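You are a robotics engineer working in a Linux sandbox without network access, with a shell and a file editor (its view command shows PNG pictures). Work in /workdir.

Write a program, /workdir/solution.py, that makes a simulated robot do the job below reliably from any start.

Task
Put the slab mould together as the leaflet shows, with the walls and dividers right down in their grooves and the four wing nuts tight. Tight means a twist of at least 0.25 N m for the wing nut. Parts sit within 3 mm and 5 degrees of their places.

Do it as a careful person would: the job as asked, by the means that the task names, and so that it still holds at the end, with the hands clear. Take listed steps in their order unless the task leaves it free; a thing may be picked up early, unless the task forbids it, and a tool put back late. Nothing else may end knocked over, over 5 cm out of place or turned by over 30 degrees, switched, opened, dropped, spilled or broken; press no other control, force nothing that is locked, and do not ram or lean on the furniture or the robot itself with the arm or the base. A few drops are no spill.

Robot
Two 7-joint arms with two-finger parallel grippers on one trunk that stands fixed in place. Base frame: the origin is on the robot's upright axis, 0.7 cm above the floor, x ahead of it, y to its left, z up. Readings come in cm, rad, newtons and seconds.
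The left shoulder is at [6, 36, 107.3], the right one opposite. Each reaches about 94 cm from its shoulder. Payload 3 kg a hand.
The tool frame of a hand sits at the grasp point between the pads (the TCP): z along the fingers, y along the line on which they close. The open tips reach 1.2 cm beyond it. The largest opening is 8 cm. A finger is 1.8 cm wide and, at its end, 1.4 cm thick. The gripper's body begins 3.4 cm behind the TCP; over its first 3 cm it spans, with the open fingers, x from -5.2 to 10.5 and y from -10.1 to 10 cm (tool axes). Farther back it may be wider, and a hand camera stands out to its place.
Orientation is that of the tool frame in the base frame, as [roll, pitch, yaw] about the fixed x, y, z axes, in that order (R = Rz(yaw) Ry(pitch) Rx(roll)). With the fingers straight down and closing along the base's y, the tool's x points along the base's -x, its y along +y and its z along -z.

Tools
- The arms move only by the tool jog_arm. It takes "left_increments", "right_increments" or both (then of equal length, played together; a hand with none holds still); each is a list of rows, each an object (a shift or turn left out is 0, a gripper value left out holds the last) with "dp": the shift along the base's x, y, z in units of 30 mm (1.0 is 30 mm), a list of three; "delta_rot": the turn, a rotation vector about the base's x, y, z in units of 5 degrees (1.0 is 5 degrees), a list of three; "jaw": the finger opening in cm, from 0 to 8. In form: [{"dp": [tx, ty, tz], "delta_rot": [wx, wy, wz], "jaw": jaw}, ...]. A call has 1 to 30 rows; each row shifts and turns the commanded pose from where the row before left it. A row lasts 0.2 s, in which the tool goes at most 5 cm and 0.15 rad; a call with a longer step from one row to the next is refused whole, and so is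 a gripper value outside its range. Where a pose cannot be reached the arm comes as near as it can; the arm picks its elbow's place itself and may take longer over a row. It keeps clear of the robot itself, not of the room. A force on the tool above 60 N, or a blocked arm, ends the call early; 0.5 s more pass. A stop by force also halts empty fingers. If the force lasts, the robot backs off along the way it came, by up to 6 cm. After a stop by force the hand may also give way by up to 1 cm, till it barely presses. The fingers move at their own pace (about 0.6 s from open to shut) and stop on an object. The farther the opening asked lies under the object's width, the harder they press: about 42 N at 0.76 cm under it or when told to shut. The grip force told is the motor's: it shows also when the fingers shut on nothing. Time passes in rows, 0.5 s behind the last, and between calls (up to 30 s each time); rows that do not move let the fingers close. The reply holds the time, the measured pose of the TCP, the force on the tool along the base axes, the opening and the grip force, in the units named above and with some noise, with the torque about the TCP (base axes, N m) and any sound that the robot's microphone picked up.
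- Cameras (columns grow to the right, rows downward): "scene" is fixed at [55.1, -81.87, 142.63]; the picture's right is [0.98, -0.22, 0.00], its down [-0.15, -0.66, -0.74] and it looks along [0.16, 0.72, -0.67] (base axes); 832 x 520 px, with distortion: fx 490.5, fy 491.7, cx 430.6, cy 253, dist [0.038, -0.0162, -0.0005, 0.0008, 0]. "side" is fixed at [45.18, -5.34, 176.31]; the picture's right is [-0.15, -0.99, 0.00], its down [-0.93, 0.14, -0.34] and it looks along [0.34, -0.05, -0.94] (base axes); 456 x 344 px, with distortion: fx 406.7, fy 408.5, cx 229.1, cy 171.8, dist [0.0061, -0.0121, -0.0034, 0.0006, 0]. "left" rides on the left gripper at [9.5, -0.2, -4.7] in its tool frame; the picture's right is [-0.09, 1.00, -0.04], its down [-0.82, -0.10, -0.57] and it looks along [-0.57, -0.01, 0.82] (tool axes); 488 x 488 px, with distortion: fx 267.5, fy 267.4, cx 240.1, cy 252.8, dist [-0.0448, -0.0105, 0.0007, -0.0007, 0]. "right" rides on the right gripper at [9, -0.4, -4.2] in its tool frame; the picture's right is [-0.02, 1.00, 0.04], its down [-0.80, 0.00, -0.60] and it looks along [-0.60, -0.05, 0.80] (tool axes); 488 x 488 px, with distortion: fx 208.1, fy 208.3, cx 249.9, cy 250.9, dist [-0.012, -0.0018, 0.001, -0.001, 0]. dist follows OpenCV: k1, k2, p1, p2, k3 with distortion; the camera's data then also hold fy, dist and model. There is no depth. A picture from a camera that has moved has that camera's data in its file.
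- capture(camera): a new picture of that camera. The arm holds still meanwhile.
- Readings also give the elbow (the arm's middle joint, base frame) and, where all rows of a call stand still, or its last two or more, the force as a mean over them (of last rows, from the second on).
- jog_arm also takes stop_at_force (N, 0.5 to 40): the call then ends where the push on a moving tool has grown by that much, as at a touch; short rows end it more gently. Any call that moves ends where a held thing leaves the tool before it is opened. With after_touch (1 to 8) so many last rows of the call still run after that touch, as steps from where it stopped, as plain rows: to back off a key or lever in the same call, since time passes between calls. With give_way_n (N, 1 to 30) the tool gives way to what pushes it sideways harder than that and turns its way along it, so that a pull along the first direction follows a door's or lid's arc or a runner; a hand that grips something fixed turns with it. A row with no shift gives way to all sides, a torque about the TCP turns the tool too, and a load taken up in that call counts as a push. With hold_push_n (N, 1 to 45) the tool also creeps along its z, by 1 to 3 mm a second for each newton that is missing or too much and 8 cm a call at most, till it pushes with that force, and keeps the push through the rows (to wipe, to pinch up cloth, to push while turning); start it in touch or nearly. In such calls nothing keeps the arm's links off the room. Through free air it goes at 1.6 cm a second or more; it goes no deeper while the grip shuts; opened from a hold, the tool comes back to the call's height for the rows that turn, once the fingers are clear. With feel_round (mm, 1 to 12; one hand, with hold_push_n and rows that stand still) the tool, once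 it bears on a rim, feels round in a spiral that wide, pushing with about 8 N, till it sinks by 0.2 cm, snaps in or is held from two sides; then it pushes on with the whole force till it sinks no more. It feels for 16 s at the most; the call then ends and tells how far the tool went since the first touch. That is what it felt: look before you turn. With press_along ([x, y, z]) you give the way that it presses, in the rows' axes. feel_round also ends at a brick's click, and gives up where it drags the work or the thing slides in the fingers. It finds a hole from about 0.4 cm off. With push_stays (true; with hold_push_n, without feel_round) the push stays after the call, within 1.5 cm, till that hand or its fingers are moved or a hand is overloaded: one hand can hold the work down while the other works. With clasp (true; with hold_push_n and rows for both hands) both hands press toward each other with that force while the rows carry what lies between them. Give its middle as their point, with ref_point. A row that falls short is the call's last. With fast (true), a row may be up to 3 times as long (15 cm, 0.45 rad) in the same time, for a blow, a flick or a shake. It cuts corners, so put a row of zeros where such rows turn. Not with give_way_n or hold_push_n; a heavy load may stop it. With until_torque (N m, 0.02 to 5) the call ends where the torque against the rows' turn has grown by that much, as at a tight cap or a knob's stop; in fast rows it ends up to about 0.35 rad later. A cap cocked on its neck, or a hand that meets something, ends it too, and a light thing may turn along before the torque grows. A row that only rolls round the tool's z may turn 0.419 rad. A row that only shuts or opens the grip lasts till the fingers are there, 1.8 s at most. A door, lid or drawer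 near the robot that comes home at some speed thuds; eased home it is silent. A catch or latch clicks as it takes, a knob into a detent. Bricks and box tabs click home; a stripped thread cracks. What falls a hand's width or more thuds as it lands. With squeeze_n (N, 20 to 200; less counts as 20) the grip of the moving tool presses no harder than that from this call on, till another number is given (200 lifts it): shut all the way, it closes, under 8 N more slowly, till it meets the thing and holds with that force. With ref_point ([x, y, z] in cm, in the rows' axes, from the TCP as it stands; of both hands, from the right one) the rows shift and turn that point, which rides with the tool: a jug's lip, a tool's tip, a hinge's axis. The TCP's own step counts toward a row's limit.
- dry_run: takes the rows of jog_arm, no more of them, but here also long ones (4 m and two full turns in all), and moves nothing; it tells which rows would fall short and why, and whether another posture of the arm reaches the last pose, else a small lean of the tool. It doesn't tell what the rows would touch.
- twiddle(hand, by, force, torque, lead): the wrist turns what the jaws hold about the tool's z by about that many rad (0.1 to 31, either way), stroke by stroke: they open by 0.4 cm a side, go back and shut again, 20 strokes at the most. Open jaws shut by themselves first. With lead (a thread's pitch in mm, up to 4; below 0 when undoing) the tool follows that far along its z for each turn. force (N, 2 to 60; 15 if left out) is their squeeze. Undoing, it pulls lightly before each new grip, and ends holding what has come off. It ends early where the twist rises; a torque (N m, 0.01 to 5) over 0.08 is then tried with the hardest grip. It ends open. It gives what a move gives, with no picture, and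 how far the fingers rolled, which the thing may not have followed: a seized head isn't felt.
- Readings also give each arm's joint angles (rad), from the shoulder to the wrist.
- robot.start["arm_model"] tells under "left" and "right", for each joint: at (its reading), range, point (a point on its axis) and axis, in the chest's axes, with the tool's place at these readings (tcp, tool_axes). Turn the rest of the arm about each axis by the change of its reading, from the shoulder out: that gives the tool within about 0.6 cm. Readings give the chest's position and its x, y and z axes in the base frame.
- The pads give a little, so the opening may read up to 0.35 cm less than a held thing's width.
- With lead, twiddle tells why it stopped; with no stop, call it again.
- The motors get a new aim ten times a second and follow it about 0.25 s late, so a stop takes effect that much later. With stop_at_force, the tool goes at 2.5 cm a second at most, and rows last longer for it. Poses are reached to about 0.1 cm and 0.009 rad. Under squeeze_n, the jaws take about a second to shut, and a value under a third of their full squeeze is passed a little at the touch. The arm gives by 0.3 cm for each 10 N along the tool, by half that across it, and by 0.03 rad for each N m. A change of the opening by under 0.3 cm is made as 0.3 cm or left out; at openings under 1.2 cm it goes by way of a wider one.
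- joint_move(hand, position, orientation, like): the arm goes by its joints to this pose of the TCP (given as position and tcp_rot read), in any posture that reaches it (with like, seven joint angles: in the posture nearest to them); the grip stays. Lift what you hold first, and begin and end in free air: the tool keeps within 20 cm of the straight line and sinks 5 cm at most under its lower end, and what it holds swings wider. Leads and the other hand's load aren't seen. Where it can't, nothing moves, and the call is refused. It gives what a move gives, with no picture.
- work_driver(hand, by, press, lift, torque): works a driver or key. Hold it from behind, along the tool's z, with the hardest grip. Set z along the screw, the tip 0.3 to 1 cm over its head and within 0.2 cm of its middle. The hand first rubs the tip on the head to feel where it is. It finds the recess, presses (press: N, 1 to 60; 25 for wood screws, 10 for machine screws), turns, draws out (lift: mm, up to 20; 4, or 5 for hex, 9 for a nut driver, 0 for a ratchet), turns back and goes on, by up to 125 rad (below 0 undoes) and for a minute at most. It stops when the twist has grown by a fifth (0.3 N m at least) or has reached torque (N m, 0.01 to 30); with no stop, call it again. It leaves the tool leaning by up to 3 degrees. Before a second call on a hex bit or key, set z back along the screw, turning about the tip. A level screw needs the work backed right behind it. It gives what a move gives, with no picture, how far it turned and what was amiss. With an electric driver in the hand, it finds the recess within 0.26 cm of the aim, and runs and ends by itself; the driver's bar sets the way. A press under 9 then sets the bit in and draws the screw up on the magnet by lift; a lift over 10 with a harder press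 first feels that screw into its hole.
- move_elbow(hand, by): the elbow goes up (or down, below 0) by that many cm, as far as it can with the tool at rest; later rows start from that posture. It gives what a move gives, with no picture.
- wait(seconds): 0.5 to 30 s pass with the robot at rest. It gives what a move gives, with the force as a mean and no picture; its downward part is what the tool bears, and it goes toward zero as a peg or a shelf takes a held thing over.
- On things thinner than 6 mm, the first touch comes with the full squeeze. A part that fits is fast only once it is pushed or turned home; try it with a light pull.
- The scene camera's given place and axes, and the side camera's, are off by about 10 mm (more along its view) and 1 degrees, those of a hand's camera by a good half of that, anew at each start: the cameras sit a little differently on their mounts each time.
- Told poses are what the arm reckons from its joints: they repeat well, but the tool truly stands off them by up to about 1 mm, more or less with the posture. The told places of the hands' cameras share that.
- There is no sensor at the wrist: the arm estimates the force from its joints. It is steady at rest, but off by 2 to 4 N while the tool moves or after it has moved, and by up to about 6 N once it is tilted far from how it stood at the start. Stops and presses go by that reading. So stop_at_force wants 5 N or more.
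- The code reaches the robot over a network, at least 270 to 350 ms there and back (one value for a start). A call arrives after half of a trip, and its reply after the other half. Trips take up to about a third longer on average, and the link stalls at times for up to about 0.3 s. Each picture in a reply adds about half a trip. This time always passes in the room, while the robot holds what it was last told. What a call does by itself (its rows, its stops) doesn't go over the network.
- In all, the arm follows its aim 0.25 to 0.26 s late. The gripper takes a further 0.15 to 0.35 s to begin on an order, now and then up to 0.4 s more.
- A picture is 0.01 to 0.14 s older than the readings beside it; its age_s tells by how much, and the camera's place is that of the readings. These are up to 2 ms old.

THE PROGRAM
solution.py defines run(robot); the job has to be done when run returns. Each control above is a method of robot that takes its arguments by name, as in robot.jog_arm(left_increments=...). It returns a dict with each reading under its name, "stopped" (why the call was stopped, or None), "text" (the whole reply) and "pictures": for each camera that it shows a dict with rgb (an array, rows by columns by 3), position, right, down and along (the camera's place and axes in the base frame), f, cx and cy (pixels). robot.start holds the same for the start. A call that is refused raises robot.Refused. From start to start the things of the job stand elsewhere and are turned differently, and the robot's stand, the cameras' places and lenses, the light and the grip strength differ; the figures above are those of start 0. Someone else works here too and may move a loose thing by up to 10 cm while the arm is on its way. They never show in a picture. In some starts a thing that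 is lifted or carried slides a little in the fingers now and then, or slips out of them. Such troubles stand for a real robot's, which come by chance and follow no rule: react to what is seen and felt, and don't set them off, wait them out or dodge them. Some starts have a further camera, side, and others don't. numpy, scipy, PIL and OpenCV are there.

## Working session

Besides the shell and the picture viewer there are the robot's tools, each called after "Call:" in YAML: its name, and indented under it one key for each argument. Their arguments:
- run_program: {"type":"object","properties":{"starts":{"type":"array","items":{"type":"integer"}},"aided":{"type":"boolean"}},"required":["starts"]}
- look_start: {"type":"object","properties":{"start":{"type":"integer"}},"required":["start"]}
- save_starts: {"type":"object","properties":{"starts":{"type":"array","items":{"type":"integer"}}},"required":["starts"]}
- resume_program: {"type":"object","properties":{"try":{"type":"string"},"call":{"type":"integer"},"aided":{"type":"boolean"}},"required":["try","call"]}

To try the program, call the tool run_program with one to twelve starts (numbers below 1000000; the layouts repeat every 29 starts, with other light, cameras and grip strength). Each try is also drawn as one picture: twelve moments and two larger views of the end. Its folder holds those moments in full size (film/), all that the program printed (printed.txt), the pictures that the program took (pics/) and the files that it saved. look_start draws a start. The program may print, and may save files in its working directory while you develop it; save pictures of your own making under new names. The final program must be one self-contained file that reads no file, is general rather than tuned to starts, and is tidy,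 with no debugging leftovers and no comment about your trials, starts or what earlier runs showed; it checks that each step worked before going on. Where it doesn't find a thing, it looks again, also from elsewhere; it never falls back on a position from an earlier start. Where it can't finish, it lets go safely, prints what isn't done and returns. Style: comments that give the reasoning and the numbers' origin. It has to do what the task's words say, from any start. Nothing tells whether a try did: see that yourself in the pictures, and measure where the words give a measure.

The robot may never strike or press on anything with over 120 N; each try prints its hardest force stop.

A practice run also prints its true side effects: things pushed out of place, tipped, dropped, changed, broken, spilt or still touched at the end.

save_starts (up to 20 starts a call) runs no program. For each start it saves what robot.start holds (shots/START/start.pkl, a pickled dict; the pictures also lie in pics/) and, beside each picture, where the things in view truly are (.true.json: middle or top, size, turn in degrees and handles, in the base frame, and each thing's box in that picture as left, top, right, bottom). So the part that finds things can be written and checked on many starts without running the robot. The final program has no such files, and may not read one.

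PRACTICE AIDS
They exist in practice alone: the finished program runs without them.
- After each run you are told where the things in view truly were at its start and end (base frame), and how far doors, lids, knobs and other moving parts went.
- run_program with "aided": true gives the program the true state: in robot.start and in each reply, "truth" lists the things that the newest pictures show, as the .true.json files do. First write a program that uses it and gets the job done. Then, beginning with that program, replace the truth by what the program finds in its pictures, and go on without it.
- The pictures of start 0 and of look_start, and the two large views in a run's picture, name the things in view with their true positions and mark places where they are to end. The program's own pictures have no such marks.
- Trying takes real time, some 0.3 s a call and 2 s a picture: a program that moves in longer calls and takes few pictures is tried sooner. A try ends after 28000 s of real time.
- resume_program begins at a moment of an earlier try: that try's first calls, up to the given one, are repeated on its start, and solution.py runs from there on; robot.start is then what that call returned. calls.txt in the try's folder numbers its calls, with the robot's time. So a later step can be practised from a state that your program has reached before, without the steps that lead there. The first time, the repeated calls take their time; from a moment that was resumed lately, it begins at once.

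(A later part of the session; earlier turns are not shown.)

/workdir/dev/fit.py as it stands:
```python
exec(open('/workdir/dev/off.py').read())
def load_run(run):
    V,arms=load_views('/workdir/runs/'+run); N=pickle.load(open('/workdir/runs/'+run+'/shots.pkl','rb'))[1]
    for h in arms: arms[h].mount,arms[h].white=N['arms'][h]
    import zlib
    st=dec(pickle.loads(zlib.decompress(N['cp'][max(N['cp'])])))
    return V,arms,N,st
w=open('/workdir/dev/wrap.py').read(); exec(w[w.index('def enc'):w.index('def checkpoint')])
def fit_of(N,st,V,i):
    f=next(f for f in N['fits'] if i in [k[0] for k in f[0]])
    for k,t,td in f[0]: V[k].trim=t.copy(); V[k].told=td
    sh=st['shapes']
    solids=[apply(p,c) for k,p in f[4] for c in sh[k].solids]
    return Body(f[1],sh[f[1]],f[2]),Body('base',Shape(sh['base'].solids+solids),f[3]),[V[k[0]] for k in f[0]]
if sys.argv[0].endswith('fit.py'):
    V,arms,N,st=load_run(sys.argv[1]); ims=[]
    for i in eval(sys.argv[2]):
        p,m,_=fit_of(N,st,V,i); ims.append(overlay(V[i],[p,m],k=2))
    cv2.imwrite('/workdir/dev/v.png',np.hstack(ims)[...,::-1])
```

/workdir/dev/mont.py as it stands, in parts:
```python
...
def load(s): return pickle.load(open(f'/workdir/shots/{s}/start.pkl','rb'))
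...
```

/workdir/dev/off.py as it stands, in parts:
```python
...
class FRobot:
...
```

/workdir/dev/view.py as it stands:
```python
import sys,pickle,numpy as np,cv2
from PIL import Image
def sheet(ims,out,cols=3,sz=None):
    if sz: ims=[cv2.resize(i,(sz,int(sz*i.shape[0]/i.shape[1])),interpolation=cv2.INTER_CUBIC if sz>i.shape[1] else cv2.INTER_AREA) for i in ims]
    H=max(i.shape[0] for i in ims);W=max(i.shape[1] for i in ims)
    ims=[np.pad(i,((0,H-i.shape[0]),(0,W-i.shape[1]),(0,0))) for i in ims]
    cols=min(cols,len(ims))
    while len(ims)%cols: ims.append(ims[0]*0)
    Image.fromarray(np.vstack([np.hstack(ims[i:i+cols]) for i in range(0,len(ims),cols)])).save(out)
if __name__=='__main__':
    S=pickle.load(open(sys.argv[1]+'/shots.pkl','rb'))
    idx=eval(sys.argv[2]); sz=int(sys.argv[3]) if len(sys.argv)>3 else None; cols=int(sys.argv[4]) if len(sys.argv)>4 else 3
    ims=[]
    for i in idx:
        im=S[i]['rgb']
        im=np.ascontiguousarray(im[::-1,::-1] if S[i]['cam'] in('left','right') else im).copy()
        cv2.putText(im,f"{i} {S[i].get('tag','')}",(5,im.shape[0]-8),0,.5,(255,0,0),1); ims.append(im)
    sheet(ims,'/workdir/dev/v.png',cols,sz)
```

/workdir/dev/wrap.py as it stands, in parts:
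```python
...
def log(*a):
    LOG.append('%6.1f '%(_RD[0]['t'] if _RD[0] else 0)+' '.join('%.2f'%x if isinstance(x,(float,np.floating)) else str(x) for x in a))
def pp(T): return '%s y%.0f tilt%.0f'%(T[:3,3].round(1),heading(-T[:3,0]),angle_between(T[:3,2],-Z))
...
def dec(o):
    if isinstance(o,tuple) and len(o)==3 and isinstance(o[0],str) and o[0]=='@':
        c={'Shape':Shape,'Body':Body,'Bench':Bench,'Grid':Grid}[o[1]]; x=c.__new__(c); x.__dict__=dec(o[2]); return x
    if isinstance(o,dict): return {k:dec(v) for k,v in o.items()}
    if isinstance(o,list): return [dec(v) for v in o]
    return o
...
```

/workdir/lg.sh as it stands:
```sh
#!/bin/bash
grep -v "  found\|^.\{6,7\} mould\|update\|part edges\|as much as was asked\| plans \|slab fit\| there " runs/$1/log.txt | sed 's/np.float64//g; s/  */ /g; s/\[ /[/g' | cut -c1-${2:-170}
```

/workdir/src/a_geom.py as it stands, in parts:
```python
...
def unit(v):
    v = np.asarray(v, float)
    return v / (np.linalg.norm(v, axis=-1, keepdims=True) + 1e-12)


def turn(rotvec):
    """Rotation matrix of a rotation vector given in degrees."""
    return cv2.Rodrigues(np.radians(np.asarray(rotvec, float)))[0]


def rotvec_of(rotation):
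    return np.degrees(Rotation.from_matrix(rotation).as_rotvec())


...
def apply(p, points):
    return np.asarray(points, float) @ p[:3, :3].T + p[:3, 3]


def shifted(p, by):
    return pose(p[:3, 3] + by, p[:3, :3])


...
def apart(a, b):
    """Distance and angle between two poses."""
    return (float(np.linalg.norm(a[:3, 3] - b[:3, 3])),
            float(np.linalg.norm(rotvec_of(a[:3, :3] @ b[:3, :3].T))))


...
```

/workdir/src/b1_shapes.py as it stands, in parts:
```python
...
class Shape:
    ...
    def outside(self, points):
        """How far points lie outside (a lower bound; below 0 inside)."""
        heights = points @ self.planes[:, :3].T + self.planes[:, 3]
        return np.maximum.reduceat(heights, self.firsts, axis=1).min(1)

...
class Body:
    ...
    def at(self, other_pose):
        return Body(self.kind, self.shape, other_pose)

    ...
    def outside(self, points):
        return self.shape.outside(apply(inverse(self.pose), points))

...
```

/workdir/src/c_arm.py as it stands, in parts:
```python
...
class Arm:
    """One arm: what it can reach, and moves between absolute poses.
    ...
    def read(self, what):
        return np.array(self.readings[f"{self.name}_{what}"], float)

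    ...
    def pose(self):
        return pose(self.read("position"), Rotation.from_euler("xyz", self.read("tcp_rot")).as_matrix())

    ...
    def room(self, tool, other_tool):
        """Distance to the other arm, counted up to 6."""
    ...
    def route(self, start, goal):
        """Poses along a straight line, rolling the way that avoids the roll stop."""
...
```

```bash
cd /workdir; for s in 5 8 11 16; do echo == $s; grep -h " joints " runs/014_start$s/log.txt | sed 's/  */ /g' | head -3; done
cat > /tmp/t6.py <<'EOF'
exec(open('/workdir/dev/fit.py').read())
import zlib
for s in (1,16,2,5,8,9,11,15):
    N=pickle.load(open(f'runs/014_start{s}/shots.pkl','rb'))[1]; st=dec(pickle.loads(zlib.decompress(N['cp'][max(N['cp'])])))
    b=st['bench']; w=None
    if b: w=[round(float(b.room.outside(np.array([[x,0,100.]]))[0]/b.axes[1,1]),1) for x in (10,70)]
    for h in ('left','right'):
        E=np.array([c[8] for c in N['calls'] if c[2]==h]); Q=np.array([c[7] for c in N['calls'] if c[2]==h])
        print(s,h,'wall y',w,'elbow y',E[:,1].min(),E[:,1].max(),'z',E[:,2].min(),'q3',Q[:,2].min(),Q[:,2].max())
N=pickle.load(open(f'runs/014_start5/shots.pkl','rb'))[1]
for c in N['calls'][:32]:
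    if c[2]=='left': print(c[0],pp(c[6]),c[7].round(2),c[8].round(),str(c[5])[:14])
print(FRobot(0).start['arm_model']['left'])
EOF
python3 /tmp/t6.py | sed 's/  */ /g'
```

```text
== 5
 86.0 joints [-0.55 0.12 0.53 2.23 -0.09 0.85 0.04] [-0.75 0.37 0.73 2.17 -0.53 0.46 -2.35] [ 22.19 43.62 134.59] [67.1 36.6 93.5] y-155 tilt16
 88.0 joints [-0.75 0.37 0.73 2.17 -0.53 0.46 -2.35] [-0.78 0.41 0.74 2.15 -0.62 0.43 -2.57] [ 22.99 44.8 133.8 ] [67.9 36.9 92.7] y-171 tilt18
 90.7 joints [-0.78 0.41 0.74 2.15 -0.62 0.43 -2.57] [-0.71 0.4 0.68 2.15 -0.6 0.38 -2.74] [ 23.1 43.91 134. ] [68.5 36.4 93.1] y179 tilt20
== 8
 702.2 joints [-0.93 1.13 1.29 1.72 -0.34 1.07 -1.52] [-1.14 0.98 1.29 1.98 -0.21 0.88 -1.52] [ 24.71 57.61 123. ] [65.4 26.1 95.3] y-96 tilt44
 703.9 joints [-1.14 0.98 1.29 1.98 -0.21 0.88 -1.52] [-1.2 0.96 1.31 2.04 -0.21 0.84 -1.51] [ 23.19 58.38 123.7 ] [64.5 27.6 95.4] y-93 tilt44
 705.5 joints [-1.2 0.96 1.31 2.04 -0.21 0.84 -1.51] [-1.21 0.96 1.31 2.05 -0.2 0.84 -1.51] [ 23.1 58.4 123.8] [64.3 27.4 95.4] y-93 tilt44
== 11
 83.8 joints [-0.56 0.39 0.5 1.83 -0.22 1.02 0.04] [-0.81 0.65 0.82 1.78 -0.69 0.69 -2.36] [ 26.69 48.79 129.1 ] [76.1 41.9 95.5] y-153 tilt17
 87.0 joints [-0.81 0.65 0.82 1.78 -0.69 0.69 -2.36] [-0.79 0.67 0.8 1.77 -0.72 0.65 -2.67] [ 27.09 48.9 128.58] [76.9 41.7 95.1] y-172 tilt19
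 88.7 joints [-0.79 0.67 0.8 1.77 -0.72 0.65 -2.67] [-0.81 0.69 0.81 1.77 -0.74 0.64 -2.75] [ 27.22 49.5 128.09] [77. 42.1 94.4] y-178 tilt19
== 16
1 left wall y [58.4, 51.8] elbow y 16.67 45.6 z 109.61 q3 -0.147 1.073
1 right wall y [58.4, 51.8] elbow y -61.79 -15.6 z 115.2 q3 -0.138 2.478
16 left wall y [57.9, 50.6] elbow y 15.59 46.01 z 110.19 q3 -0.234 0.995
16 right wall y [57.9, 50.6] elbow y -57.2 -15.51 z 113.41 q3 -0.311 2.492
2 left wall y [55.9, 56.5] elbow y 16.69 46.1 z 106.19 q3 -0.208 0.909
2 right wall y [55.9, 56.5] elbow y -61.31 -13.0 z 112.8 q3 -0.031 2.491
5 left wall y [53.1, 59.7] elbow y 19.02 44.8 z 114.89 q3 -0.309 2.072
5 right wall y [53.1, 59.7] elbow y -43.59 -12.11 z 115.22 q3 0.354 2.478
8 left wall y [65.3, 67.8] elbow y 23.4 58.4 z 113.29 q3 -0.374 2.203
8 right wall y [65.3, 67.8] elbow y -50.2 -6.9 z 110.2 q3 -0.103 2.519
9 left wall y [68.2, 61.8] elbow y 19.69 49.69 z 110.7 q3 -0.223 1.063
9 right wall y [68.2, 61.8] elbow y -50.48 -12.51 z 118.19 q3 -0.047 2.47
11 left wall y [58.0, 60.4] elbow y 13.2 50.31 z 112.01 q3 -0.258 2.531
11 right wall y [58.0, 60.4] elbow y -48.89 -6.18 z 108.4 q3 -0.028 2.457
15 left wall y [63.4, 66.5] elbow y 18.7 52.42 z 115.9 q3 -0.398 1.751
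15 right wall y [63.4, 66.5] elbow y -44.91 -7.71 z 110.6 q3 -0.093 2.484
2 [ 67. 18.5 101.2] y-0 tilt4 [ 0.22 0.28 0.06 1.87 -0.05 0.93 0.31] [ 22. 32. 135.] None
4 [ 67. 2.6 101.3] y-0 tilt4 [ 0.41 0.47 0.12 1.58 -0.1 1.03 0.56] [ 25. 26. 132.] None
6 [71.2 -4.9 91.1] y40 tilt11 [ 0.63 0.86 -0.05 1.2 -0.17 1.04 1.38] [ 30. 19. 122.] None
8 [62.4 -1.5 89. ] y-0 tilt33 [ 0.86 0.52 -0.31 1.99 -0.78 0.24 1.35] [ 23. 20. 131.] None
10 [75. -1. 87.2] y-30 tilt6 [ 0.3 0.95 0.28 1.19 -0.27 0.93 0.09] [ 34. 25. 119.] None
12 [76. 7.4 89.2] y-90 tilt26 [-0.22 0.95 0.73 1.42 -0.19 0.81 -1.22] [ 36. 37. 121.] None
14 [76. 1.6 93.9] y-140 tilt1 [ 0.13 1.03 0.63 0.94 -0.53 1.31 -1.8 ] [ 36. 27. 118.] None
16 [47. 33.9 99.4] y0 tilt0 [-0.46 -0.35 0.51 2.61 0.23 0.85 -0.12] [ 4. 31. 140.] None
30 [61.5 15.2 96.3] y0 tilt2 [-0.27 0.34 0.66 1.99 -0.25 0.93 0.52] [ 23. 36. 135.] None
32 [60.2 26.2 96.4] y-0 tilt2 [-0.43 0.19 0.62 2.15 -0.13 0.87 0.27] [ 19. 37. 137.] None
34 [59. 37.2 96.4] y0 tilt2 [-0.55 0.12 0.53 2.23 -0.09 0.85 0.04] [ 17. 38. 138.] None
36 [67.1 36.6 93.5] y-155 tilt16 [-0.75 0.37 0.73 2.17 -0.53 0.46 -2.35] [ 22. 44. 135.] stopped in row
37 [67.9 36.9 92.7] y-171 tilt18 [-0.78 0.41 0.74 2.15 -0.62 0.43 -2.57] [ 23. 45. 134.] stopped in row
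38 [68.5 36.4 93.1] y179 tilt20 [-0.71 0.4 0.68 2.15 -0.6 0.38 -2.74] [ 23. 44. 134.] stopped in row
40 [ 67. 18.6 101.4] y-0 tilt4 [-0.04 0.29 0.35 1.87 -0.15 0.94 0.38] [ 23. 34. 135.] None
42 [ 67. 2.6 101.3] y0 tilt4 [ 0.2 0.5 0.38 1.57 -0.24 1.05 0.65] [ 27. 29. 131.] None
44 [72.1 -5.6 91.1] y40 tilt11 [ 0.48 0.91 0.19 1.11 -0.38 1.09 1.46] [ 32. 21. 120.] None
46 [63.2 -2. 89. ] y-0 tilt33 [ 0.58 0.53 -0.01 1.92 -1. 0.35 1.47] [ 25. 23. 130.] None
48 [75.8 -1.8 87.1] y-30 tilt6 [ 0.23 1.03 0.44 1.08 -0.44 1.01 0.15] [ 35. 26. 117.] None
50 [77. 6.8 89.2] y-90 tilt26 [-0.28 1.07 0.88 1.34 -0.4 0.88 -1.12] [ 37. 38. 118.] None
52 [76.2 1.8 93.8] y-140 tilt1 [ 0.07 1.09 0.78 0.92 -0.67 1.35 -1.76] [ 36. 28. 117.] None
54 [44.9 40. 99.2] y-0 tilt0 [-0.8 -0.47 0.71 2.66 0.39 0.89 -0.4 ] [ 4. 26. 138.] None
{'at': [0.36617, -0.07435, 0.10437, 2.26247, 0.0096, 0.9533, 0.46408], 'range': [[-2.86234, 2.86234], [-1.72788, 1.72788], [-2.86234, 2.86234], [0.10472, 3.03687], [-2.86234, 2.86234], [-0.57596, 3.12414], [-3.64774, 2.07694]], 'point': [[6.0, 36.0, 0.0], [6.0, 36.0, 0.0], [3.81, 36.84, 31.51], [11.14, 33.11, 32.12], [43.36, 16.87, 16.61], [43.36, 16.87, 16.61], [51.23, 12.93, 5.91]], 'axis': [[0.0, 0.0, -1.0], [0.358, 0.9337, 0.0], [0.0694, -0.0266, -0.9972], [0.453, 0.8915, 0.0077], [-0.7288, 0.3653, 0.5791], [0.4481, 0.894, -0.0001], [0.0002, 0.0, 1.0]], 'slides': [False, False, False, False, False, False, False], 'tcp': [51.23, 12.93, -4.09], 'tool_axes': [[-1.0, 0.0005, 0.0002], [0.0005, 1.0, 0.0], [-0.0002, 0.0, -1.0]]}
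```

```bash
cd /workdir && cat > /tmp/t7.py <<'EOF'
exec(open('/workdir/dev/fit.py').read())
def chain(m,q):
    T=np.eye(4); P=[];A=[]
    for p,a,d in zip(np.array(m['point']),unit(m['axis']),np.array(q)-m['at']):
        P.append(apply(T,p)); A.append(T[:3,:3]@a); R=turn(np.degrees(d)*a); T=T@pose(p-R@p,R)
    return T@pose(m['tcp'],np.array(m['tool_axes']).T),np.array(P),np.array(A)
def step(m,q,goal,W=np.ones(7)):
    for _ in range(3):
        T,P,A=chain(m,q); Jm=np.c_[np.cross(A,T[:3,3]-P)/100,A].T*W
        e=np.r_[(goal[:3,3]-T[:3,3])/100,np.radians(rotvec_of(goal[:3,:3]@T[:3,:3].T))]
        q=q+W*(Jm.T@np.linalg.solve(Jm@Jm.T+1e-5*np.eye(6),e))
    return q
def swivel(m,q):
    _,P,_=chain(m,q); u=unit(P[4]-P[0]); up=unit(Z-u[2]*u); e=P[3]-P[0]
    return np.degrees(np.arctan2(e@np.cross(up,u),e@up))
if __name__=='__main__':
  for s,h in ((11,'left'),(8,'left'),(11,'right')):
    R=FRobot(s); m=R.start['arm_model'][h]; ch=np.array(R.start['chest position']); arm=Arm(R,h,R.start)
    N=pickle.load(open(f'runs/014_start{s}/shots.pkl','rb'))[1]
    C=[c for c in N['calls'] if c[2]==h]; out=[]
    for a,b in zip(C,C[1:]):
        if b[3]<6 or sum(apart(a[6],b[6]))<8: continue
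        q=a[7]
        for g in arm.route(a[6],b[6]): q=step(m,q,shifted(g,-ch))
        out.append('%d:%.0f>%.0f(%.0f)'%(b[0],swivel(m,a[7]),swivel(m,b[7]),swivel(m,q)))
    print(s,h,' '.join(out[:75]))
EOF
python3 /tmp/t7.py
```

```text
11 left 4:2>5(5) 6:5>-1(-0) 8:-1>-4(-4) 10:-4>14(14) 12:14>32(32) 14:32>29(29) 16:29>-10(-9) 28:-10>15(16) 30:15>13(12) 32:13>11(11) 34:11>26(28) 35:26>26(29) 38:27>8(9) 40:8>15(14) 42:15>11(12) 44:11>5(4) 46:5>26(26) 48:26>44(46) 50:44>40(38) 52:40>-20(-20) 64:-20>26(28) 66:26>24(24) 68:24>23(22) 70:23>27(29) 71:27>27(30) 72:27>27(31) 73:27>16(16) 75:16>23(23) 77:23>21(22) 79:21>12(11) 81:12>34(34) 83:34>55(54) 85:55>46(48) 87:46>-30(-30) 99:-30>-34(-32) 101:-34>-33(-33) 103:-33>-33(-33) 105:-33>-19(-12) 107:-19>-23(-20) 109:-23>-26(-26) 111:-26>-47(-48) 130:-47>29(-39) 141:21>30(30) 143:30>13(13) 145:13>13(12) 147:13>19(21) 149:19>24(23) 151:24>15(14) 158:15>31(32) 174:32>13(13) 176:13>20(21) 178:20>24(23) 180:24>37(37) 187:37>23(23) 203:24>14(14) 205:14>16(18) 207:16>26(24) 209:26>13(14) 215:14>12(12) 231:12>12(13) 233:12>14(16) 235:14>25(23) 237:25>12(13) 244:11>11(11) 246:11>7(8) 248:7>5(5) 250:5>5(4) 252:5>21(22) 254:21>20(20) 256:20>20(20) 258:20>22(22) 260:22>-10(-9) 278:-10>18(20) 280:18>19(21) 282:19>31(28)
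8 left 4:2>5(5) 6:5>-1(-1) 8:-1>-9(-9) 10:-9>14(14) 12:14>14(15) 14:14>31(30) 16:31>30(30) 18:30>-10(-10) 30:-10>8(9) 32:8>6(6) 34:6>6(5) 36:6>23(23) 38:23>21(21) 40:21>22(21) 42:22>-16(-17) 61:-16>27(28) 72:20>32(32) 74:32>12(12) 76:12>16(16) 78:16>22(23) 80:22>28(28) 82:28>19(18) 90:18>33(34) 93:33>34(33) 106:33>15(15) 108:15>22(22) 110:22>27(26) 112:27>40(40) 119:40>22(23) 122:22>25(24) 135:24>16(16) 137:16>18(20) 139:18>28(26) 141:28>16(16) 148:16>17(17) 164:18>15(15) 166:15>18(19) 168:18>26(25) 170:26>15(14) 177:14>10(10) 204:11>26(26) 233:26>64(65) 261:64>61(61) 289:61>53(58) 294:52>25(21) 312:25>40(39) 315:38>24(21) 331:24>40(41) 334:40>24(21) 352:24>40(39) 355:38>23(21) 372:23>42(41) 374:40>41(44) 375:41>24(20) 393:24>40(41) 396:41>24(20) 414:24>42(40) 416:39>43(43)
11 right 17:-0>-4(-5) 19:-4>1(1) 21:1>-18(-18) 23:-18>-36(-37) 25:-36>-32(-32) 27:-32>12(11) 37:12>6(6) 53:6>-22(-23) 55:-22>-15(-14) 57:-15>-35(-36) 59:-35>-56(-55) 61:-56>-47(-49) 63:-47>-27(27) 88:-27>34(32) 90:34>29(28) 92:29>36(17) 94:36>42(19) 96:42>50(49) 98:50>57(57) 112:57>65(65) 114:65>64(64) 116:64>63(64) 118:63>37(41) 120:37>38(38) 122:38>41(41) 124:41>55(55) 125:55>70(71) 127:70>61(61) 129:61>62(60) 140:57>62(61) 157:62>48(48) 186:48>53(53) 214:53>46(46) 242:46>47(47) 261:47>72(72) 263:72>70(71) 265:70>70(69) 267:70>70(70) 269:70>32(52) 271:32>34(34) 273:34>38(37) 275:38>42(41) 277:42>50(50) 289:50>28(27) 307:28>60(59) 309:60>61(61) 311:61>51(51) 313:51>58(59) 320:58>44(45) 336:45>60(59) 338:60>59(58) 340:59>49(48) 342:49>57(57) 348:57>41(41) 364:40>57(57) 366:57>59(59) 368:59>47(47) 370:47>56(57) 377:57>52(52) 393:52>59(59) 395:59>59(59) 397:59>50(50) 399:50>56(58) 405:56>52(51) 421:52>55(54) 423:55>56(56) 425:56>44(43) 427:44>53(53) 432:54>48(48) 448:48>54(54) 450:54>55(55) 452:55>42(42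) 454:42>53(53) 461:53>52(51) 478:53>35(35)
```

```bash
cd /workdir && ./lg.sh 014_start1 150 | awk '/fit_nut/{f=1} f' | head -38 | sed 's/ stroke//; s/tilt//'; for s in 16 2 11 15; do ./lg.sh 014_start$s 130 | grep "on stud\|turned\|pulled [0-9-]\|felt\| rest " | cut -d' ' -f3- | tr '\n' ';'; echo; done
```

```text
 863.1 CHECKPOINT 371 fit_nut cpu 65
 893.5 nut fit 0.31 (array([0.11, 0.15, -0.08]), array([0., 0., 1.]))
 893.5 pick left wing nut [69. 19.3 76.8] y11 0 off [0. 0. 0.41] open 2.81 cost 1.71
 905.8 left -0.01 grip 1.26 span 1.41 dz -0.01 [0.9 0.7 1. ]
 924.4 on stud -0.29 [-0.1 0.1 0. ]
 927.4 turned -0.56 [-10.7 3.3 4.7] [0.13 -0.01 -0.04] 1.26
 928.8 pulled 0.00 [1.5 -1.6 -0.7] 1.26
 937.0 0 [54.8 -12.7 84.6] y180 0 84.64 1.26 1.26 [5.2 -0.3 0.2] 0.04 [-0.04 0.21 0.01]
 945.8 1 [54.6 -12.7 84.5] y180 0 84.51 1.26 1.26 [-0.2 0.4 0.9] -0.01 [0.08 -0.01 -0.02]
 953.6 2 [54.5 -12.7 84.5] y180 0 84.46 1.26 1.26 [0.8 1.8 1.5] -0.08 [0.14 0.13 0.03]
 962.4 3 [54.5 -12.7 84.4] y179 0 84.37 1.26 1.26 [-3.3 1.4 0.3] -0.08 [0.16 0.03 0.04]
 971.3 4 [54.5 -12.7 84.3] y179 0 84.29 1.26 1.26 [-1.7 0.1 -0.1] -0.12 [0.01 0.23 -0.04]
 980.0 5 [54.4 -12.7 84.2] y179 0 84.21 1.26 1.26 [-3.8 1.5 0.8] -0.03 [0.15 -0.06 0.07]
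 988.7 6 [54.4 -12.8 84.1] y179 0 84.10 1.26 1.26 [-3.2 -0.3 0.1] -0.07 [0.13 0.22 -0.12]
 997.6 7 [54.4 -12.7 84. ] y179 0 84.05 1.26 1.26 [-3.3 -1. -0.2] 0.04 [-0.03 0.16 -0.02]
1006.4 8 [54.4 -12.6 84. ] y180 0 83.96 0.36 0.36 [-4. 4.8 0.8] 0.00 [0.16 -0.22 0.14]
1014.6 9 [54.5 -12.8 84. ] y179 0 83.99 0.00 0.00 [1.7 0.7 2.4] 0.01 [-0.01 0.14 0. ]
1023.2 10 [54.6 -12.7 83.8] y179 1 83.83 0.00 0.00 [0.9 -0.3 -0.5] -0.13 [0.22 0.06 -0.07]
1031.5 11 [54.6 -12.8 83.8] y179 0 83.77 0.00 0.00 [0.1 0.5 0.3] 0.00 [-0.08 0.27 -0.02]
1040.0 12 [54.6 -12.6 83.7] y179 0 83.66 0.00 0.00 [1.1 -0.8 -0.7] 0.04 [0.03 0.06 -0.03]
1048.6 13 [54.6 -12.6 83.6] y179 0 83.59 0.00 0.00 [0.4 0.5 0.3] -0.05 [0.01 0.07 0.08]
1057.3 14 [54.6 -12.7 83.4] y180 0 83.44 0.00 0.00 [-0.8 -0.4 0. ] -0.01 [0.02 0.04 0.02]
1065.8 15 [54.5 -12.7 83.4] y179 0 83.38 0.00 0.00 [-0.6 -0.3 -0.2] 0.01 [0.13 0.09 0.02]
1074.4 16 [54.6 -12.7 83.4] y179 0 83.39 0.00 0.00 [-1.2 0.7 0.2] -0.06 [-0.04 -0.16 -0.09]
1083.0 17 [54.6 -12.7 83.2] y179 0 83.24 0.00 0.00 [0.1 0. 0.3] -0.13 [0.12 0.01 0.01]
1092.9 18 [54.6 -12.7 83.2] y179 0 83.16 0.00 0.00 [-0.4 -0.2 0.2] -0.21 [0.11 -0.05 0.05]
1101.7 19 [54.6 -12.7 83.1] y180 0 83.07 0.00 0.00 [0. -0.3 0.3] -0.11 [-0.01 0.1 -0.19]
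1110.3 20 [54.6 -12.7 83. ] y179 0 83.01 0.00 0.00 [0. -0.3 -0.2] -0.04 [0.1 0.01 -0.1 ]
1119.1 21 [54.6 -12.7 82.9] y179 0 82.92 0.00 0.00 [0.7 -1.1 0.1] -0.12 [0.21 0.08 -0.06]
1127.4 22 [54.6 -12.7 82.8] y179 0 82.84 0.00 0.00 [-0.3 -0.5 -0.3] -0.13 [0.04 -0.03 -0.12]
1136.1 23 [54.6 -12.7 82.8] y179 0 82.79 0.00 0.00 [-0.7 0.9 -0.6] -0.05 [0. -0.01 -0.11]
1144.9 24 [54.6 -12.7 82.7] y179 0 82.66 0.00 0.00 [0.4 0.3 0.1] -0.05 [0.02 0.24 -0.04]
1153.5 25 [54.6 -12.7 82.7] y179 0 82.67 0.00 0.00 [1. 0.4 0.2] 0.05 [-0.03 0.25 0.05]
1163.4 26 [54.6 -12.7 82.5] y179 0 82.49 0.00 0.00 [0.2 0.6 -0.3] -0.18 [0. 0.02 0.01]
1171.8 27 [54.6 -12.8 82.4] y179 0 82.42 0.00 0.00 [0.7 -0.1 0.4] 0.07 [0.08 0.05 0.03]
1180.4 28 [54.5 -12.8 82.4] y179 0 82.41 0.00 0.00 [-0.2 -1.1 -0.5] -0.02 [0.18 0.12 -0.1 ]
1189.4 29 [54.5 -12.7 82.3] y179 0 82.34 0.00 0.00 [-0.3 -0.1 -0.2] -0.10 [-0.04 -0.09 -0.19]
1189.4 TROUBLE the nut does not get tight
stud -0.50 [1. 1.5 0.4];-0.56 [-3.7 2.1 3.9] [-0.18 0. 0.02] 1.32;0.01 [-1.8 -2.5 -6.2] 1.32;
stud -0.07 [0.2 0.9 1.3];-0.35 [-1. 0.8 5. ] [-0.12 0.19 -0.04] 1.27;0.01 [-0.4 -0.4 0.9] 1.27;[-0.08 -0.02 0.15];stud -0.71 [0.7 0.9 1.9];-0.75 [-2.1 1.4 6.3] [-0.06 -0.27 0.11] 1.32;0.00 [-3. 0.7 1.5] 1.32;stud 0.49 [1.7 -0.7 3.1];0.39 [9. -4.9 5.1] [0.25 0. -0.05] 1.32;0.17 [1.3 -2.1 -0.4] 1.32;[0.14 -0.04 0.1 ];
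stud -0.20 [-1.4 -2.4 0.8];-0.25 [-4.7 -1.1 5.5] [0.1 -0.07 -0.06] 1.22;0.00 [-2.3 -2.2 -1.9] 1.22;[0.05 0.11 -0.23];stud -0.22 [-1.2 -0.9 2. ];-0.27 [3.7 0.7 4.5] [0.07 -0.07 -0.06] 1.22;-0.01 [2.9 1.3 -2.5] 1.22;
stud -0.40 [-0.9 -0.2 0.3];-0.66 [-5.8 -0.1 5.8] [0.15 -0.16 0.06] 1.39;0.01 [-2.4 -3.4 -5.4] 1.39;[-0.16 -0.19 0.08];stud -0.63 [-1.8 -0.3 0.9];-0.68 [-5.7 2.6 6.3] [-0.12 -0.08 0.1 ] 1.39;0.00 [0.2 0.4 0.8] 1.39;
```

```bash
cd /workdir && cat > dev/summ.py <<'EOF'
import sys,re
for run in sys.argv[1:]:
    out=[]
    for l in open(f'/workdir/runs/{run}/log.txt'):
        l=re.sub(r'\s+',' ',l).replace('[ ','[').replace(' ]',']').strip(); t,_,r=l.partition(' ')
        n=[float(x) for x in re.findall(r'-?\d+\.?\d*',r)]
        if r.startswith('pick'): w=r.split(); out.append('\n %s %s %s%s off%.0f t%.0f:'%(t[:-2],w[1][0].upper(),w[2][0],w[3][0],n[5],n[4]))
        elif r.startswith('hover'): out.append('h')
        elif r.startswith('entered'): out.append('E(%.1f,%.1f)'%tuple(n[:2]))
        elif r.startswith('pressed'): out.append('P%.2f'%n[0])
        elif r.startswith('eased'): out.append('e%.2f'%n[0])
        elif r.startswith('SEATED'): out.append('OK(%.2f,%.2f,%.2f)'%tuple(n[:3]))
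        elif r.startswith('TROUBLE'): out.append('!!'+re.sub(r'stopped in row \d+ \(\w+ hand\): |; the commanded.*','',r[8:])[:75])
        elif r.startswith(('shove','aside','set down','DONE','handover','NUT','SWING','FINAL')): out.append('<'+r[:60]+'>')
        elif 'Error' in l: out.append(l)
    print('==',run,' '.join(out).replace('0.','.'))
EOF
python3 dev/summ.py 014_start{1,16,2,9,11,15} | cut -c1-260
```

```text
== 014_start1 
 215 L lw off0 t0: h h E(.1,.5) E(.6,.5) P.02 OK(-.01,.02,.03) 
 290 L lw off0 t0: h h E(.6,.5) P.02 OK(.02,.01,.02) 
 347 L sw off0 t0: h h E(.8,.8) P-.05 OK(.01,-.02,.01) 
 408 L sw off1 t0: h h E(.8,.7) P.08 OK(-.15,.16,-.02) 
 476 R wd off0 t0: h h E(.8,.8) P.06 OK(.01,-.12,.04) 
 539 R wd off0 t0: h h E(.7,.7) P.04 OK(.05,-.06,.02) 
 600 R bd off0 t0: h h E(.8,.8) P.07 OK(-.05,-.10,.01) 
 663 R bd off0 t0: h h E(.7,.8) P.06 OK(.04,-.11,-.03) 
 724 R cb off0 t0: h h E(.8,.7) P.70 e.34 P.34 e.03 P.04 OK(.13,-.11,-.06) 
 802 R cb off0 t0: h h E(.9,.9) P.60 e.26 P.23 e-.05 P-.05 OK(.08,-.04,-.00) 
 893 L wn off0 t0: !!the nut does not get tight <aside wing nut to [65.1 22.23 76.25] [. 1. .]> 
 1218 L wn off-0 t10: !!the fingers met something above the wing nut <aside wing nut to [65.1 22.23 76.25] [. 1. .]> 
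 1256 L wn off-0 t20: !!the fingers met something above the wing nut <aside wing nut to [65.1 22.23 76.25] [. 1. .]> 
 1295 L wn off-0 t10: !!the fingers met something above the wing nut <aside wing nut to [65.1 22.23 76.25] [. 1. .]> 
 1330 L wn off-0 t10: !!the fingers met something above the wing nut <aside wing nut to [65.1 22.23 76.25] [. 1. .]> 
 1367 L wn off-0 t20: !!the fingers met something above the wing nut <aside wing nut to [65.1 22.23 76.25] [. 1. .]> 
 1405 L wn off-0 t0: !!the fingers met something above the wing nut if self.troubles>MAX_TROUBLES: raise RuntimeError('too many troubles') #D RuntimeError: too many troubles
== 014_start16 
 218 L lw off0 t0: h h E(.3,.6) P-.09 OK(.02,.00,-.06) 
 285 L lw off0 t0: h h E(.6,.7) P-.08 OK(.00,.02,-.07) 
 347 L sw off1 t0: h h E(.8,.8) P.02 OK(-.08,-.01,-.04) 
 410 L sw off0 t10: h h E(.7,.8) P.15 OK(.09,.01,-.04) 
 480 R wd off0 t0: h h E(.9,.7) P.10 OK(.00,.03,.18) !!the white divider is not in its place 
 543 R wd off0 t0: h h E(-.1,.1) E(.1,.1) E(.1,.1) h h h h E(.1,.1) E(-.1,.1) E(-.1,.1) h h h h E(.1,.1) E(.1,.1) E(.1,.1) !!the white divider does not go in !!the right hand did not arrive: None <set down [7.2 -34.5 76.8] y-7 tilt2 left .04 [. 1.2 1.5]> 
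 709 L wd off-0 t0: h h E(.7,.9) P.13 OK(.01,-.05,.05) 
 777 R wd off0 t0: h h E(.8,.6) P.14 OK(-.15,-.01,.10) 
 853 R bd off-1 t0: h h E(.7,.8) P-.00 OK(.00,-.05,-.04) 
 925 R bd off0 t0: h h E(.8,.8) P.06 OK(.01,-.01,.03) 
 987 R cb off0 t0: h h E(.8,.8) P.03 OK(-.04,-.06,-.05) 
 1043 R cb off0 t0: h h h E(.8,.7) P.24 e-.05 P-.05 OK(.23,.01,-.06) 
 1123 L wn off0 t0: !!the wing nut has moved 
 1143 L wn off0 t0: !!the nut does not get tight !!the wing nut has moved <aside wing nut to [64.49 2.2 74.61] [. 1. .]> 
 1500 L wn off-0 t36: !!the fingers met something above the wing nut if self.troubles>MAX_TROUBLES: raise RuntimeError('too many troubles') #D RuntimeError: too many troubles
== 014_start2 
 222 L lw off0 t0: h h E(.7,.6) P-.07 OK(.02,.04,-.05) 
 290 L lw off1 t0: h h E(.5,.7) P-.08 OK(.05,-.00,-.04) 
 355 L sw off1 t0: h h E(.9,.7) P-.03 OK(-.05,.09,.00) 
 416 L sw off0 t10: !!the left hand did not arrive: the held thing left the tool 
 541 L sw off0 t10: h h E(.7,.5) P.11 OK(.12,-.05,-.04) 
 621 R wd off-3 t0: h h E(.8,.8) P.07 OK(.03,-.02,-.02) 
 692 R wd off4 t0: h h E(.7,.7) P.07 OK(.05,-.00,-.01) 
 759 R bd off0 t0: h h E(.7,.7) P.06 OK(.00,.01,.05) 
 819 R bd off0 t0: h h E(.9,.8) P.08 OK(.04,-.02,.04) 
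 884 R cb off1 t0: h h E(.8,.7) P.05 OK(.05,-.05,.04) 
 941 R cb off0 t0: h h E(.7,.7) P.04 OK(-.02,.01,.02) 
 1010 L wn off0 t0: 
 1182 L wn off0 t0: !!the wing nut has moved <aside wing nut to [73.12 26.53 76.5] [. 1. .]> 
 1217 L wn off0 t28: !!the fingers missed the wing nut !!the wing nut has moved <aside wing nut to [67.12 25.03 76.79] [. . 1.]> 
 1301 L wn off0 t0: <set down [67.2 25. 77.] y-0 tilt0 left -.40 [.6 .3 .8]> 
 1347 L wn off0 t0: !!the nut does not get tight <aside wing nut to [71.62 25.03 76.79] [. . 1.]> 
 1673 L wn off0 t0: <set down [71.5 25. 76.9] y-150 tilt0 left -.29 [-.1 -.2 1> 
 1717 L wn off0 t0: !!found no way to move the wing nut !!found no way to move the wing nut if self.troubles>MAX_TROUBLES: raise RuntimeError('too many troubles') #D RuntimeError: too many troubles
== 014_start9 
 216 L lw off0 t0: h h E(.6,.4) P-.11 OK(-.04,-.01,-.06) 
 280 L lw off0 t0: h h E(.7,.5) P-.11 OK(-.01,-.01,-.05) <shove short wall .00 [76.2 27.5 79.6] y-89 tilt0> <shove short wall .00 [74.9 25.1 79.6] y-1 tilt0> <shove short wall 1.29 [8. 27.6 79.6] y-90 tilt0> <shove short wall .00 [78.3 25. 79.6] y-2 tilt0> <sh
 603 L sw off-7 t28: !!the fingers met something above the short wall <shove short wall inf False> !!found no way to move the short wall <shove short wall inf False> !!found no way to move the short wall <shove short wall inf False> !!found no way to move the 
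== 014_start11 !!the left hand did not arrive: the arm was blocked (forearm on something out !!the left hand did not arrive: the arm was blocked (forearm on something out 
 404 L lw off0 t0: h h E(.5,.7) P-.05 OK(.04,.03,-.03) 
 470 L lw off0 t0: h h E(.4,.6) P-.08 OK(.02,.07,-.04) 
 535 L sw off0 t0: h h E(.8,.9) P.09 OK(-.02,.03,.01) 
 595 L sw off0 t0: !!the left hand did not arrive: the held thing left the tool 
 712 L sw off0 t0: h h E(.6,.6) P.11 OK(-.00,.02,-.01) 
 786 R wd off0 t0: h h E(.8,.6) P.02 OK(.10,-.04,.02) 
 857 R wd off5 t0: h h E(.7,.7) P.05 OK(.05,-.00,.02) 
 922 R bd off0 t0: h h E(.8,.8) P.02 OK(-.00,.03,.10) 
 983 R bd off0 t0: h h E(.7,.7) P.07 OK(.01,-.02,.14) 
 1053 R cb off4 t0: h h E(.7,.7) P.05 OK(-.07,.08,-.02) 
 1117 R cb off0 t0: h h E(.8,.9) P-.02 OK(.05,.01,-.01) 
 1185 L wn off0 t0: 
 1353 L wn off0 t0: !!the nut does not get tight <aside wing nut to [57.93 29.65 76.01] [. . 1.]> 
 1672 L wn off0 t20: !!the left hand did not arrive: the arm was blocked (forearm on something out <set down [63.2 26.2 77.2] y-106 tilt20 left -.00 [-1.7 -1. > !!found no way to move the wing nut !!found no way to move the wing nut if self.troubles>MAX_TROUBL
== 014_start15 
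 224 L lw off0 t0: h h E(.5,.5) P-.03 OK(-.05,.01,-.02) 
 292 L lw off0 t0: h h E(.7,.5) P-.11 OK(.02,.07,-.03) 
 359 L sw off0 t0: h h E(.7,.8) P.09 OK(.05,.06,-.04) 
 423 L sw off0 t0: h h E(.6,.8) P.18 OK(-.08,.08,.03) 
 483 R wd off0 t0: h h E(.8,.7) P.01 OK(-.05,-.01,.06) 
 546 R wd off0 t0: !!the right hand did not arrive: the held thing left the tool 
 664 R wd off0 t0: h h E(.8,.7) P.06 OK(-.00,.00,.04) 
 733 R bd off0 t0: h h E(.8,.7) P.03 OK(.01,.03,-.05) 
 801 R bd off0 t0: !!the right hand did not arrive: the held thing left the tool 
 929 R bd off0 t0: h h E(.7,.6) P.09 OK(-.03,.00,.07) 
 992 R cb off2 t0: h h E(.7,.9) P-.07 OK(-.01,.03,.02) 
 1050 R cb off-1 t10: h h E(.7,.6) P.09 OK(.01,.06,.08) 
 1123 L wn off0 t0: 
 1308 L wn off0 t0: !!the nut does not get tight !!found no way to move the wing nut !!found no way to move the wing nut !!found no way to move the wing nut !!found no way to move the wing nut if self.troubles>MAX_TROUBLES: raise RuntimeError('too many trouble
```

```bash
cd /workdir && cat > /tmp/t8.py <<'EOF'
exec(open('/workdir/dev/fit.py').read())
first=True
for s in (2,11,15):
    N=pickle.load(open(f'runs/014_start{s}/shots.pkl','rb'))[1]; C=N['calls']
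    for i,c in enumerate(C):
        if c[5] and 'left the tool' in c[5]:
            for d in C[i-1:i+2]: print(s,d[0],d[1],d[2],d[3],pp(d[6]),d[9])
            if first: print(c[12]); first=False
import re
seen=collections.Counter()
for s in (1,16,2,8,9,11,15):
    N=pickle.load(open(f'runs/014_start{s}/shots.pkl','rb'))[1]
    for c in N['calls']:
        for l in c[12].split('\n'):
            if not re.match(r'(left_|right_|t:|chest)',l): seen[re.sub(r'-?[\d.]+','#',l)[:200]]+=1
for k,v in seen.most_common(): print(v,k)
EOF
python3 /tmp/t8.py | sed 's/  */ /g' | grep -v "^right_\|^chest" | cut -c1-230; for s in 1 16 2 8 9 11 15; do echo -n "$s slides: "; grep "in hand" runs/014_start$s/log.txt | tr -d '[]' | awk '{if ($4>0.3||$4<-0.3||$6>0.3||$6<-0.3||$8>2.5||$8<-2.5) printf "%s(%s,%s,%s) ",$1,$4,$6,$8}'; echo; done; grep -h "found.*array" runs/014_start15/log.txt | awk '$1>200' | cut -c1-140
```

```text
2 175 433.9 right 14 [ 67.1 -31.4 97.2] y90 tilt44 7.97
2 176 436.1 left 24 [83.8 20.1 91.5] y-177 tilt10 0.0
2 177 443.8 left 28 [63.1 1.9 98.2] y-0 tilt2 7.99
t: 436.1
left_position: [83.76, 20.11, 91.53]
left_tcp_rot: [-3.14, -0.171, 0.045]
left_ft_force: [1.6, 1.2, 2.2]
left_wrist_torque: [-0.06, 0.12, 0.05]
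left_gripper_width: 0.0
left_grip_force: 32.9
left_joint angles: [-0.213, 1.005, 0.695, 1.152, -0.724, 1.04, -2.581]
left_elbow: [36.5, 37.2, 118.88]
left joints allow a turn about the tool's z of: [1.047, -5.061]
hardest press of base, trunk or arm so far: 74 N
stops so far: 1
stopped in row 6 (left hand): the held thing left the tool; the commanded pose is now the measured one
2 773 1838.3 left 1 [79.7 3.2 86.2] y76 tilt1 0.26
2 774 1840.1 left 8 [79.6 3.2 86.3] y16 tilt1 0.0
2 775 1841.4 left 2 [79.6 3.2 86.4] y16 tilt1 0.0
11 242 611.1 right 13 [ 67.6 -27.1 97. ] y90 tilt44 7.97
11 243 613.0 left 24 [83. 25.8 87.4] y9 tilt0 0.0
11 244 617.7 left 15 [69.9 8.4 98.3] y0 tilt2 8.0
15 234 562.5 left 8 [53.5 23.4 96.2] y-60 tilt44 7.99
15 235 564.2 right 21 [ 77.1 -18.6 85.8] y-12 tilt0 0.0
15 236 569.0 left 18 [66.4 12.1 97.1] y-0 tilt2 7.99
15 338 816.5 left 8 [65.6 29.5 96.3] y-90 tilt44 7.99
15 339 820.1 right 24 [71. -7.4 90.6] y-9 tilt0 0.0
15 340 826.7 right 26 [ 45. -50.1 99.3] y0 tilt0 0.0
1971 left joints allow a turn about the tool's z of: [#, #]
1119 hardest press of base, trunk or arm so far: # N
911 right joints allow a turn about the tool's z of: [#, #]
909 stops so far: #
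230 stops so far: #, the hardest at # N
53 stopped in row # (left hand): the force on the tool changed by as much as was asked; the commanded pose now lies on the row's line, as far along as the tool got
44 stopped in row # (right hand): the force on the tool changed by as much as was asked; the commanded pose now lies on the row's line, as far along as the tool got
36 the left forearm leant on something, up to # N
17 stopped in row # (left hand): the arm was blocked; the commanded pose is now the measured one
16 stopped in row # (left hand): the arm was blocked (forearm on something outside); the commanded pose is now the measured one
3 stopped in row # (left hand): the held thing left the tool; the commanded pose is now the measured one
3 stopped in row # (left hand): the torque grew by the amount asked; the commanded pose is now the measured one
2 stopped in row # (left hand): the force on the tool passed its limit at # N (the readings are from after the stop); the commanded pose is now the measured one
2 left hand out of reach, approached as far as the arm can: row # (row #: the arm is stretched; short by # cm and # rad)
2 stopped in row # (right hand): the held thing left the tool; the commanded pose is now the measured one
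1 heard: thud
1 slides: 
16 slides: 1069.4(-0.38,0.06,0.4) 1081.8(0.38,-0.02,-0.48) 
2 slides: 
8 slides: 
9 slides: 310.3(0.12,0.31,0.58) 
11 slides: 
15 slides: 
 645.0   found white divider (array([ 77.03, -18.55,  77.18]), 168, array([0., 0., 1.]))
 909.3   found blue divider (array([ 69.37, -10.42,  77.19]), 170, array([0., 0., 1.]))
1293.0   found wing nut (array([71.28, 33.54, 75.51]), 94, array([0., 0., 1.]))
1608.6   found wing nut (array([68.97, 29.31, 75.7 ]), 0, array([0., 0., 1.]))
```

```bash
cd /workdir && for a in "1 1190 1240" "11 1640 1790" "15 1590 1660" "16 1100 1143" "2 1170 1260"; do set -- $a; echo == $1; awk -v a=$2 -v b=$3 '$1>a && $1<b' runs/014_start$1/log.txt | grep -v CHECKP | sed 's/np.float64//g; s/  */ /g; s/array//g; s/stopped in row//; s/the force on the tool changed.*\[/[/' | cut -c1-125 | head -14; done
```

```text
== 1
1205.0 update [('wing nu', 0.93), ('wing nu', 1.0), ('wing nu', 0.99)]
1205.0 found wing nut (([55.46, 10.68, 78.4 ]), 77, ([0., 0., 1.]))
1205.0 free spots 691 [(([65.1 , 22.23, 75.55]), 120), (([69.6 , 20.73, 75.55]), 90), (([65.1 , 28.23, 75.55]), 0), (([72.6 ,
1218.6 update [('wing nu', 0.91), ('wing nu', 1.0), ('wing nu', 1.0), ('wing nu', 0.4)]
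1218.6 found wing nut None
1218.6 nut fit 0.45 (([ 0.17, 0.14, -0.14]), ([-0.42, 0.91, 0. ]))
1218.6 aside wing nut to [65.1 22.23 76.25] [0. 1. 0.]
1218.6 pick left wing nut [62.3 19. 76.8] y-24 tilt10 off [-0.28 0.6 0.2 ] open 3.77 cost 2.51
1229.5 there 0.96 opening 3.82
1231.8 STOP left  4 (left hand): [ 3.3 -0.1 -0.6] 
1231.8 TROUBLE the fingers met something above the wing nut
== 11
1644.3 stroke 29 [75.3 12.9 83.1] y-153 tilt0 83.10 0.00 0.00 [-0.9 -1.2 2.3] -0.01 [-0.08 -0.22 -0.15]
1644.3 TROUBLE the nut does not get tight
1657.9 update [('wing nu', 0.81), ('wing nu', 1.0)]
1657.9 found wing nut None
1657.9 free spots 1034 [(([65.43, 29.65, 75.8 ]), 0), (([57.93, 29.65, 75.02]), 0), (([69.93, 28.15, 75.8 ]), 150), (([63.93,
1672.4 update [('wing nu', 0.77), ('wing nu', 1.0)]
1672.4 found wing nut None
1672.4 nut fit 0.48 (([ 0.23, 0.33, -0.39]), ([0.38, 0.92, 0. ]))
1672.4 aside wing nut to [57.93 29.65 76.01] [0. 0. 1.]
1672.4 pick left wing nut [63.3 26.3 76.9] y-106 tilt20 off [0.31 0.75 0.2 ] open 3.52 cost 11.90
1679.6 there 0.68 opening 3.52
1682.7 STOP left  7 (left hand): [-0.3 -2.5 0.8] 
1684.3 STOP left  3 (left hand): [-1.1 -1.3 -0.1] 
1686.7 left 0.28 grip 3.25 span 3.28 dz 0.24 [-1.2 -1.5 0.1]
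== 15
1595.1 stroke 29 [75.8 18.5 81.9] y-149 tilt0 81.94 0.00 0.00 [-0.5 0.5 0.1] 0.11 [-0.13 -0.11 0.18]
1595.1 TROUBLE the nut does not get tight
1608.6 update [('wing nu', 0.55), ('wing nu', 0.38)]
1608.6 found wing nut (([68.97, 29.31, 75.7 ]), 0, ([0., 0., 1.]))
1608.6 found wing nut None
1608.6 free spots 946 [(([64.51, 34.88, 74.75]), 150), (([70.51, 34.88, 74.75]), 150), (([70.51, 39.38, 74.75]), 90), (([63.0
1623.5 update [('wing nu', 0.43), ('wing nu', 1.0)]
1623.5 found wing nut None
1623.5 nut fit 0.58 (([ 1.4 , -0.03, -0.16]), ([-0.35, 0.94, 0. ]))
1623.5 TROUBLE found no way to move the wing nut
1642.6 update [('wing nu', 1.0), ('wing nu', 1.0)]
1642.6 found wing nut None
1642.6 free spots 955 [(([70.51, 34.88, 74.75]), 150), (([64.51, 34.88, 74.75]), 150), (([70.51, 39.38, 74.75]), 90), (([63.0
1657.1 update [('wing nu', 1.0), ('wing nu', 1.0)]
== 16
1123.0 update [('wing nu', 1.0), ('wing nu', 1.0), ('wing nu', 1.0), ('wing nu', 1.0)]
1123.0 nut fit 0.46 (([ 0.06, 0.04, -0.04]), ([0., 0., 1.]))
1123.0 pick left wing nut [70.1 19.4 75.1] y-84 tilt0 off [0. 0. 0.39] open 2.85 cost 1.71
1128.0 there 0.00 opening 2.84
1128.0 TROUBLE the wing nut has moved
== 2
1182.5 update [('wing nu', 1.0), ('wing nu', 0.87), ('wing nu', 0.87)]
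1182.5 nut fit 0.51 (([ 0.35, 0.15, -0.13]), ([0., 0., 1.]))
1182.5 pick left wing nut [65.8 24. 76.9] y10 tilt0 off [0. 0. 0.38] open 2.85 cost 1.71
1190.3 there 0.00 opening 2.86
1190.3 TROUBLE the wing nut has moved
1202.4 update [('wing nu', 1.0), ('wing nu', 0.95)]
1202.4 found wing nut (([71.38, 19.95, 76.51]), 6, ([0., 0., 1.]))
1202.4 free spots 1149 [(([73.12, 26.53, 75.77]), 0), (([65.62, 25.03, 75.77]), 150), (([76.12, 29.53, 75.77]), 0), (([65.62,
1217.7 update [('wing nu', 1.0), ('wing nu', 0.78), ('wing nu', 1.0)]
1217.7 nut fit 0.63 (([ 0.01, -0.04, -0.16]), ([ 0.39, 0.92, -0. ]))
1217.7 aside wing nut to [73.12 26.53 76.5 ] [0. 1. 0.]
1217.7 pick left wing nut [73.6 14.9 76.2] y93 tilt28 off [0.32 0.76 0.2 ] open 2.97 cost 15.00
1236.3 there 1.00 opening 3.00
1241.0 STOP left  4 (left hand): [3. 0.4 3.2] 
```

```bash
cd /workdir && cat > dev/at.py <<'EOF'
# at.py run:t run:t ...  -> last picture before time t
exec(open('/workdir/dev/off.py').read())
ims=[]
for a in sys.argv[1:]:
    r,t=a.split(':'); S=pickle.load(open(f'/workdir/runs/{r}/shots.pkl','rb'))[0]
    i=max(i for i,p in enumerate(S) if p['t']<=float(t)); im=np.ascontiguousarray(cv2.imdecode(S[i]['png'],1)[::-1,::-1])
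    cv2.putText(im,f"{r} #{i} {S[i]['t']}",(5,480),0,.5,(255,0,0),1); ims.append(im)
sheet(ims,'/workdir/dev/v.png',3)
EOF
python3 dev/at.py 014_start1:1200 014_start1:1232 014_start15:1604 014_start16:1135 014_start2:1195 014_start16:1515
```

```text
(no output)
```

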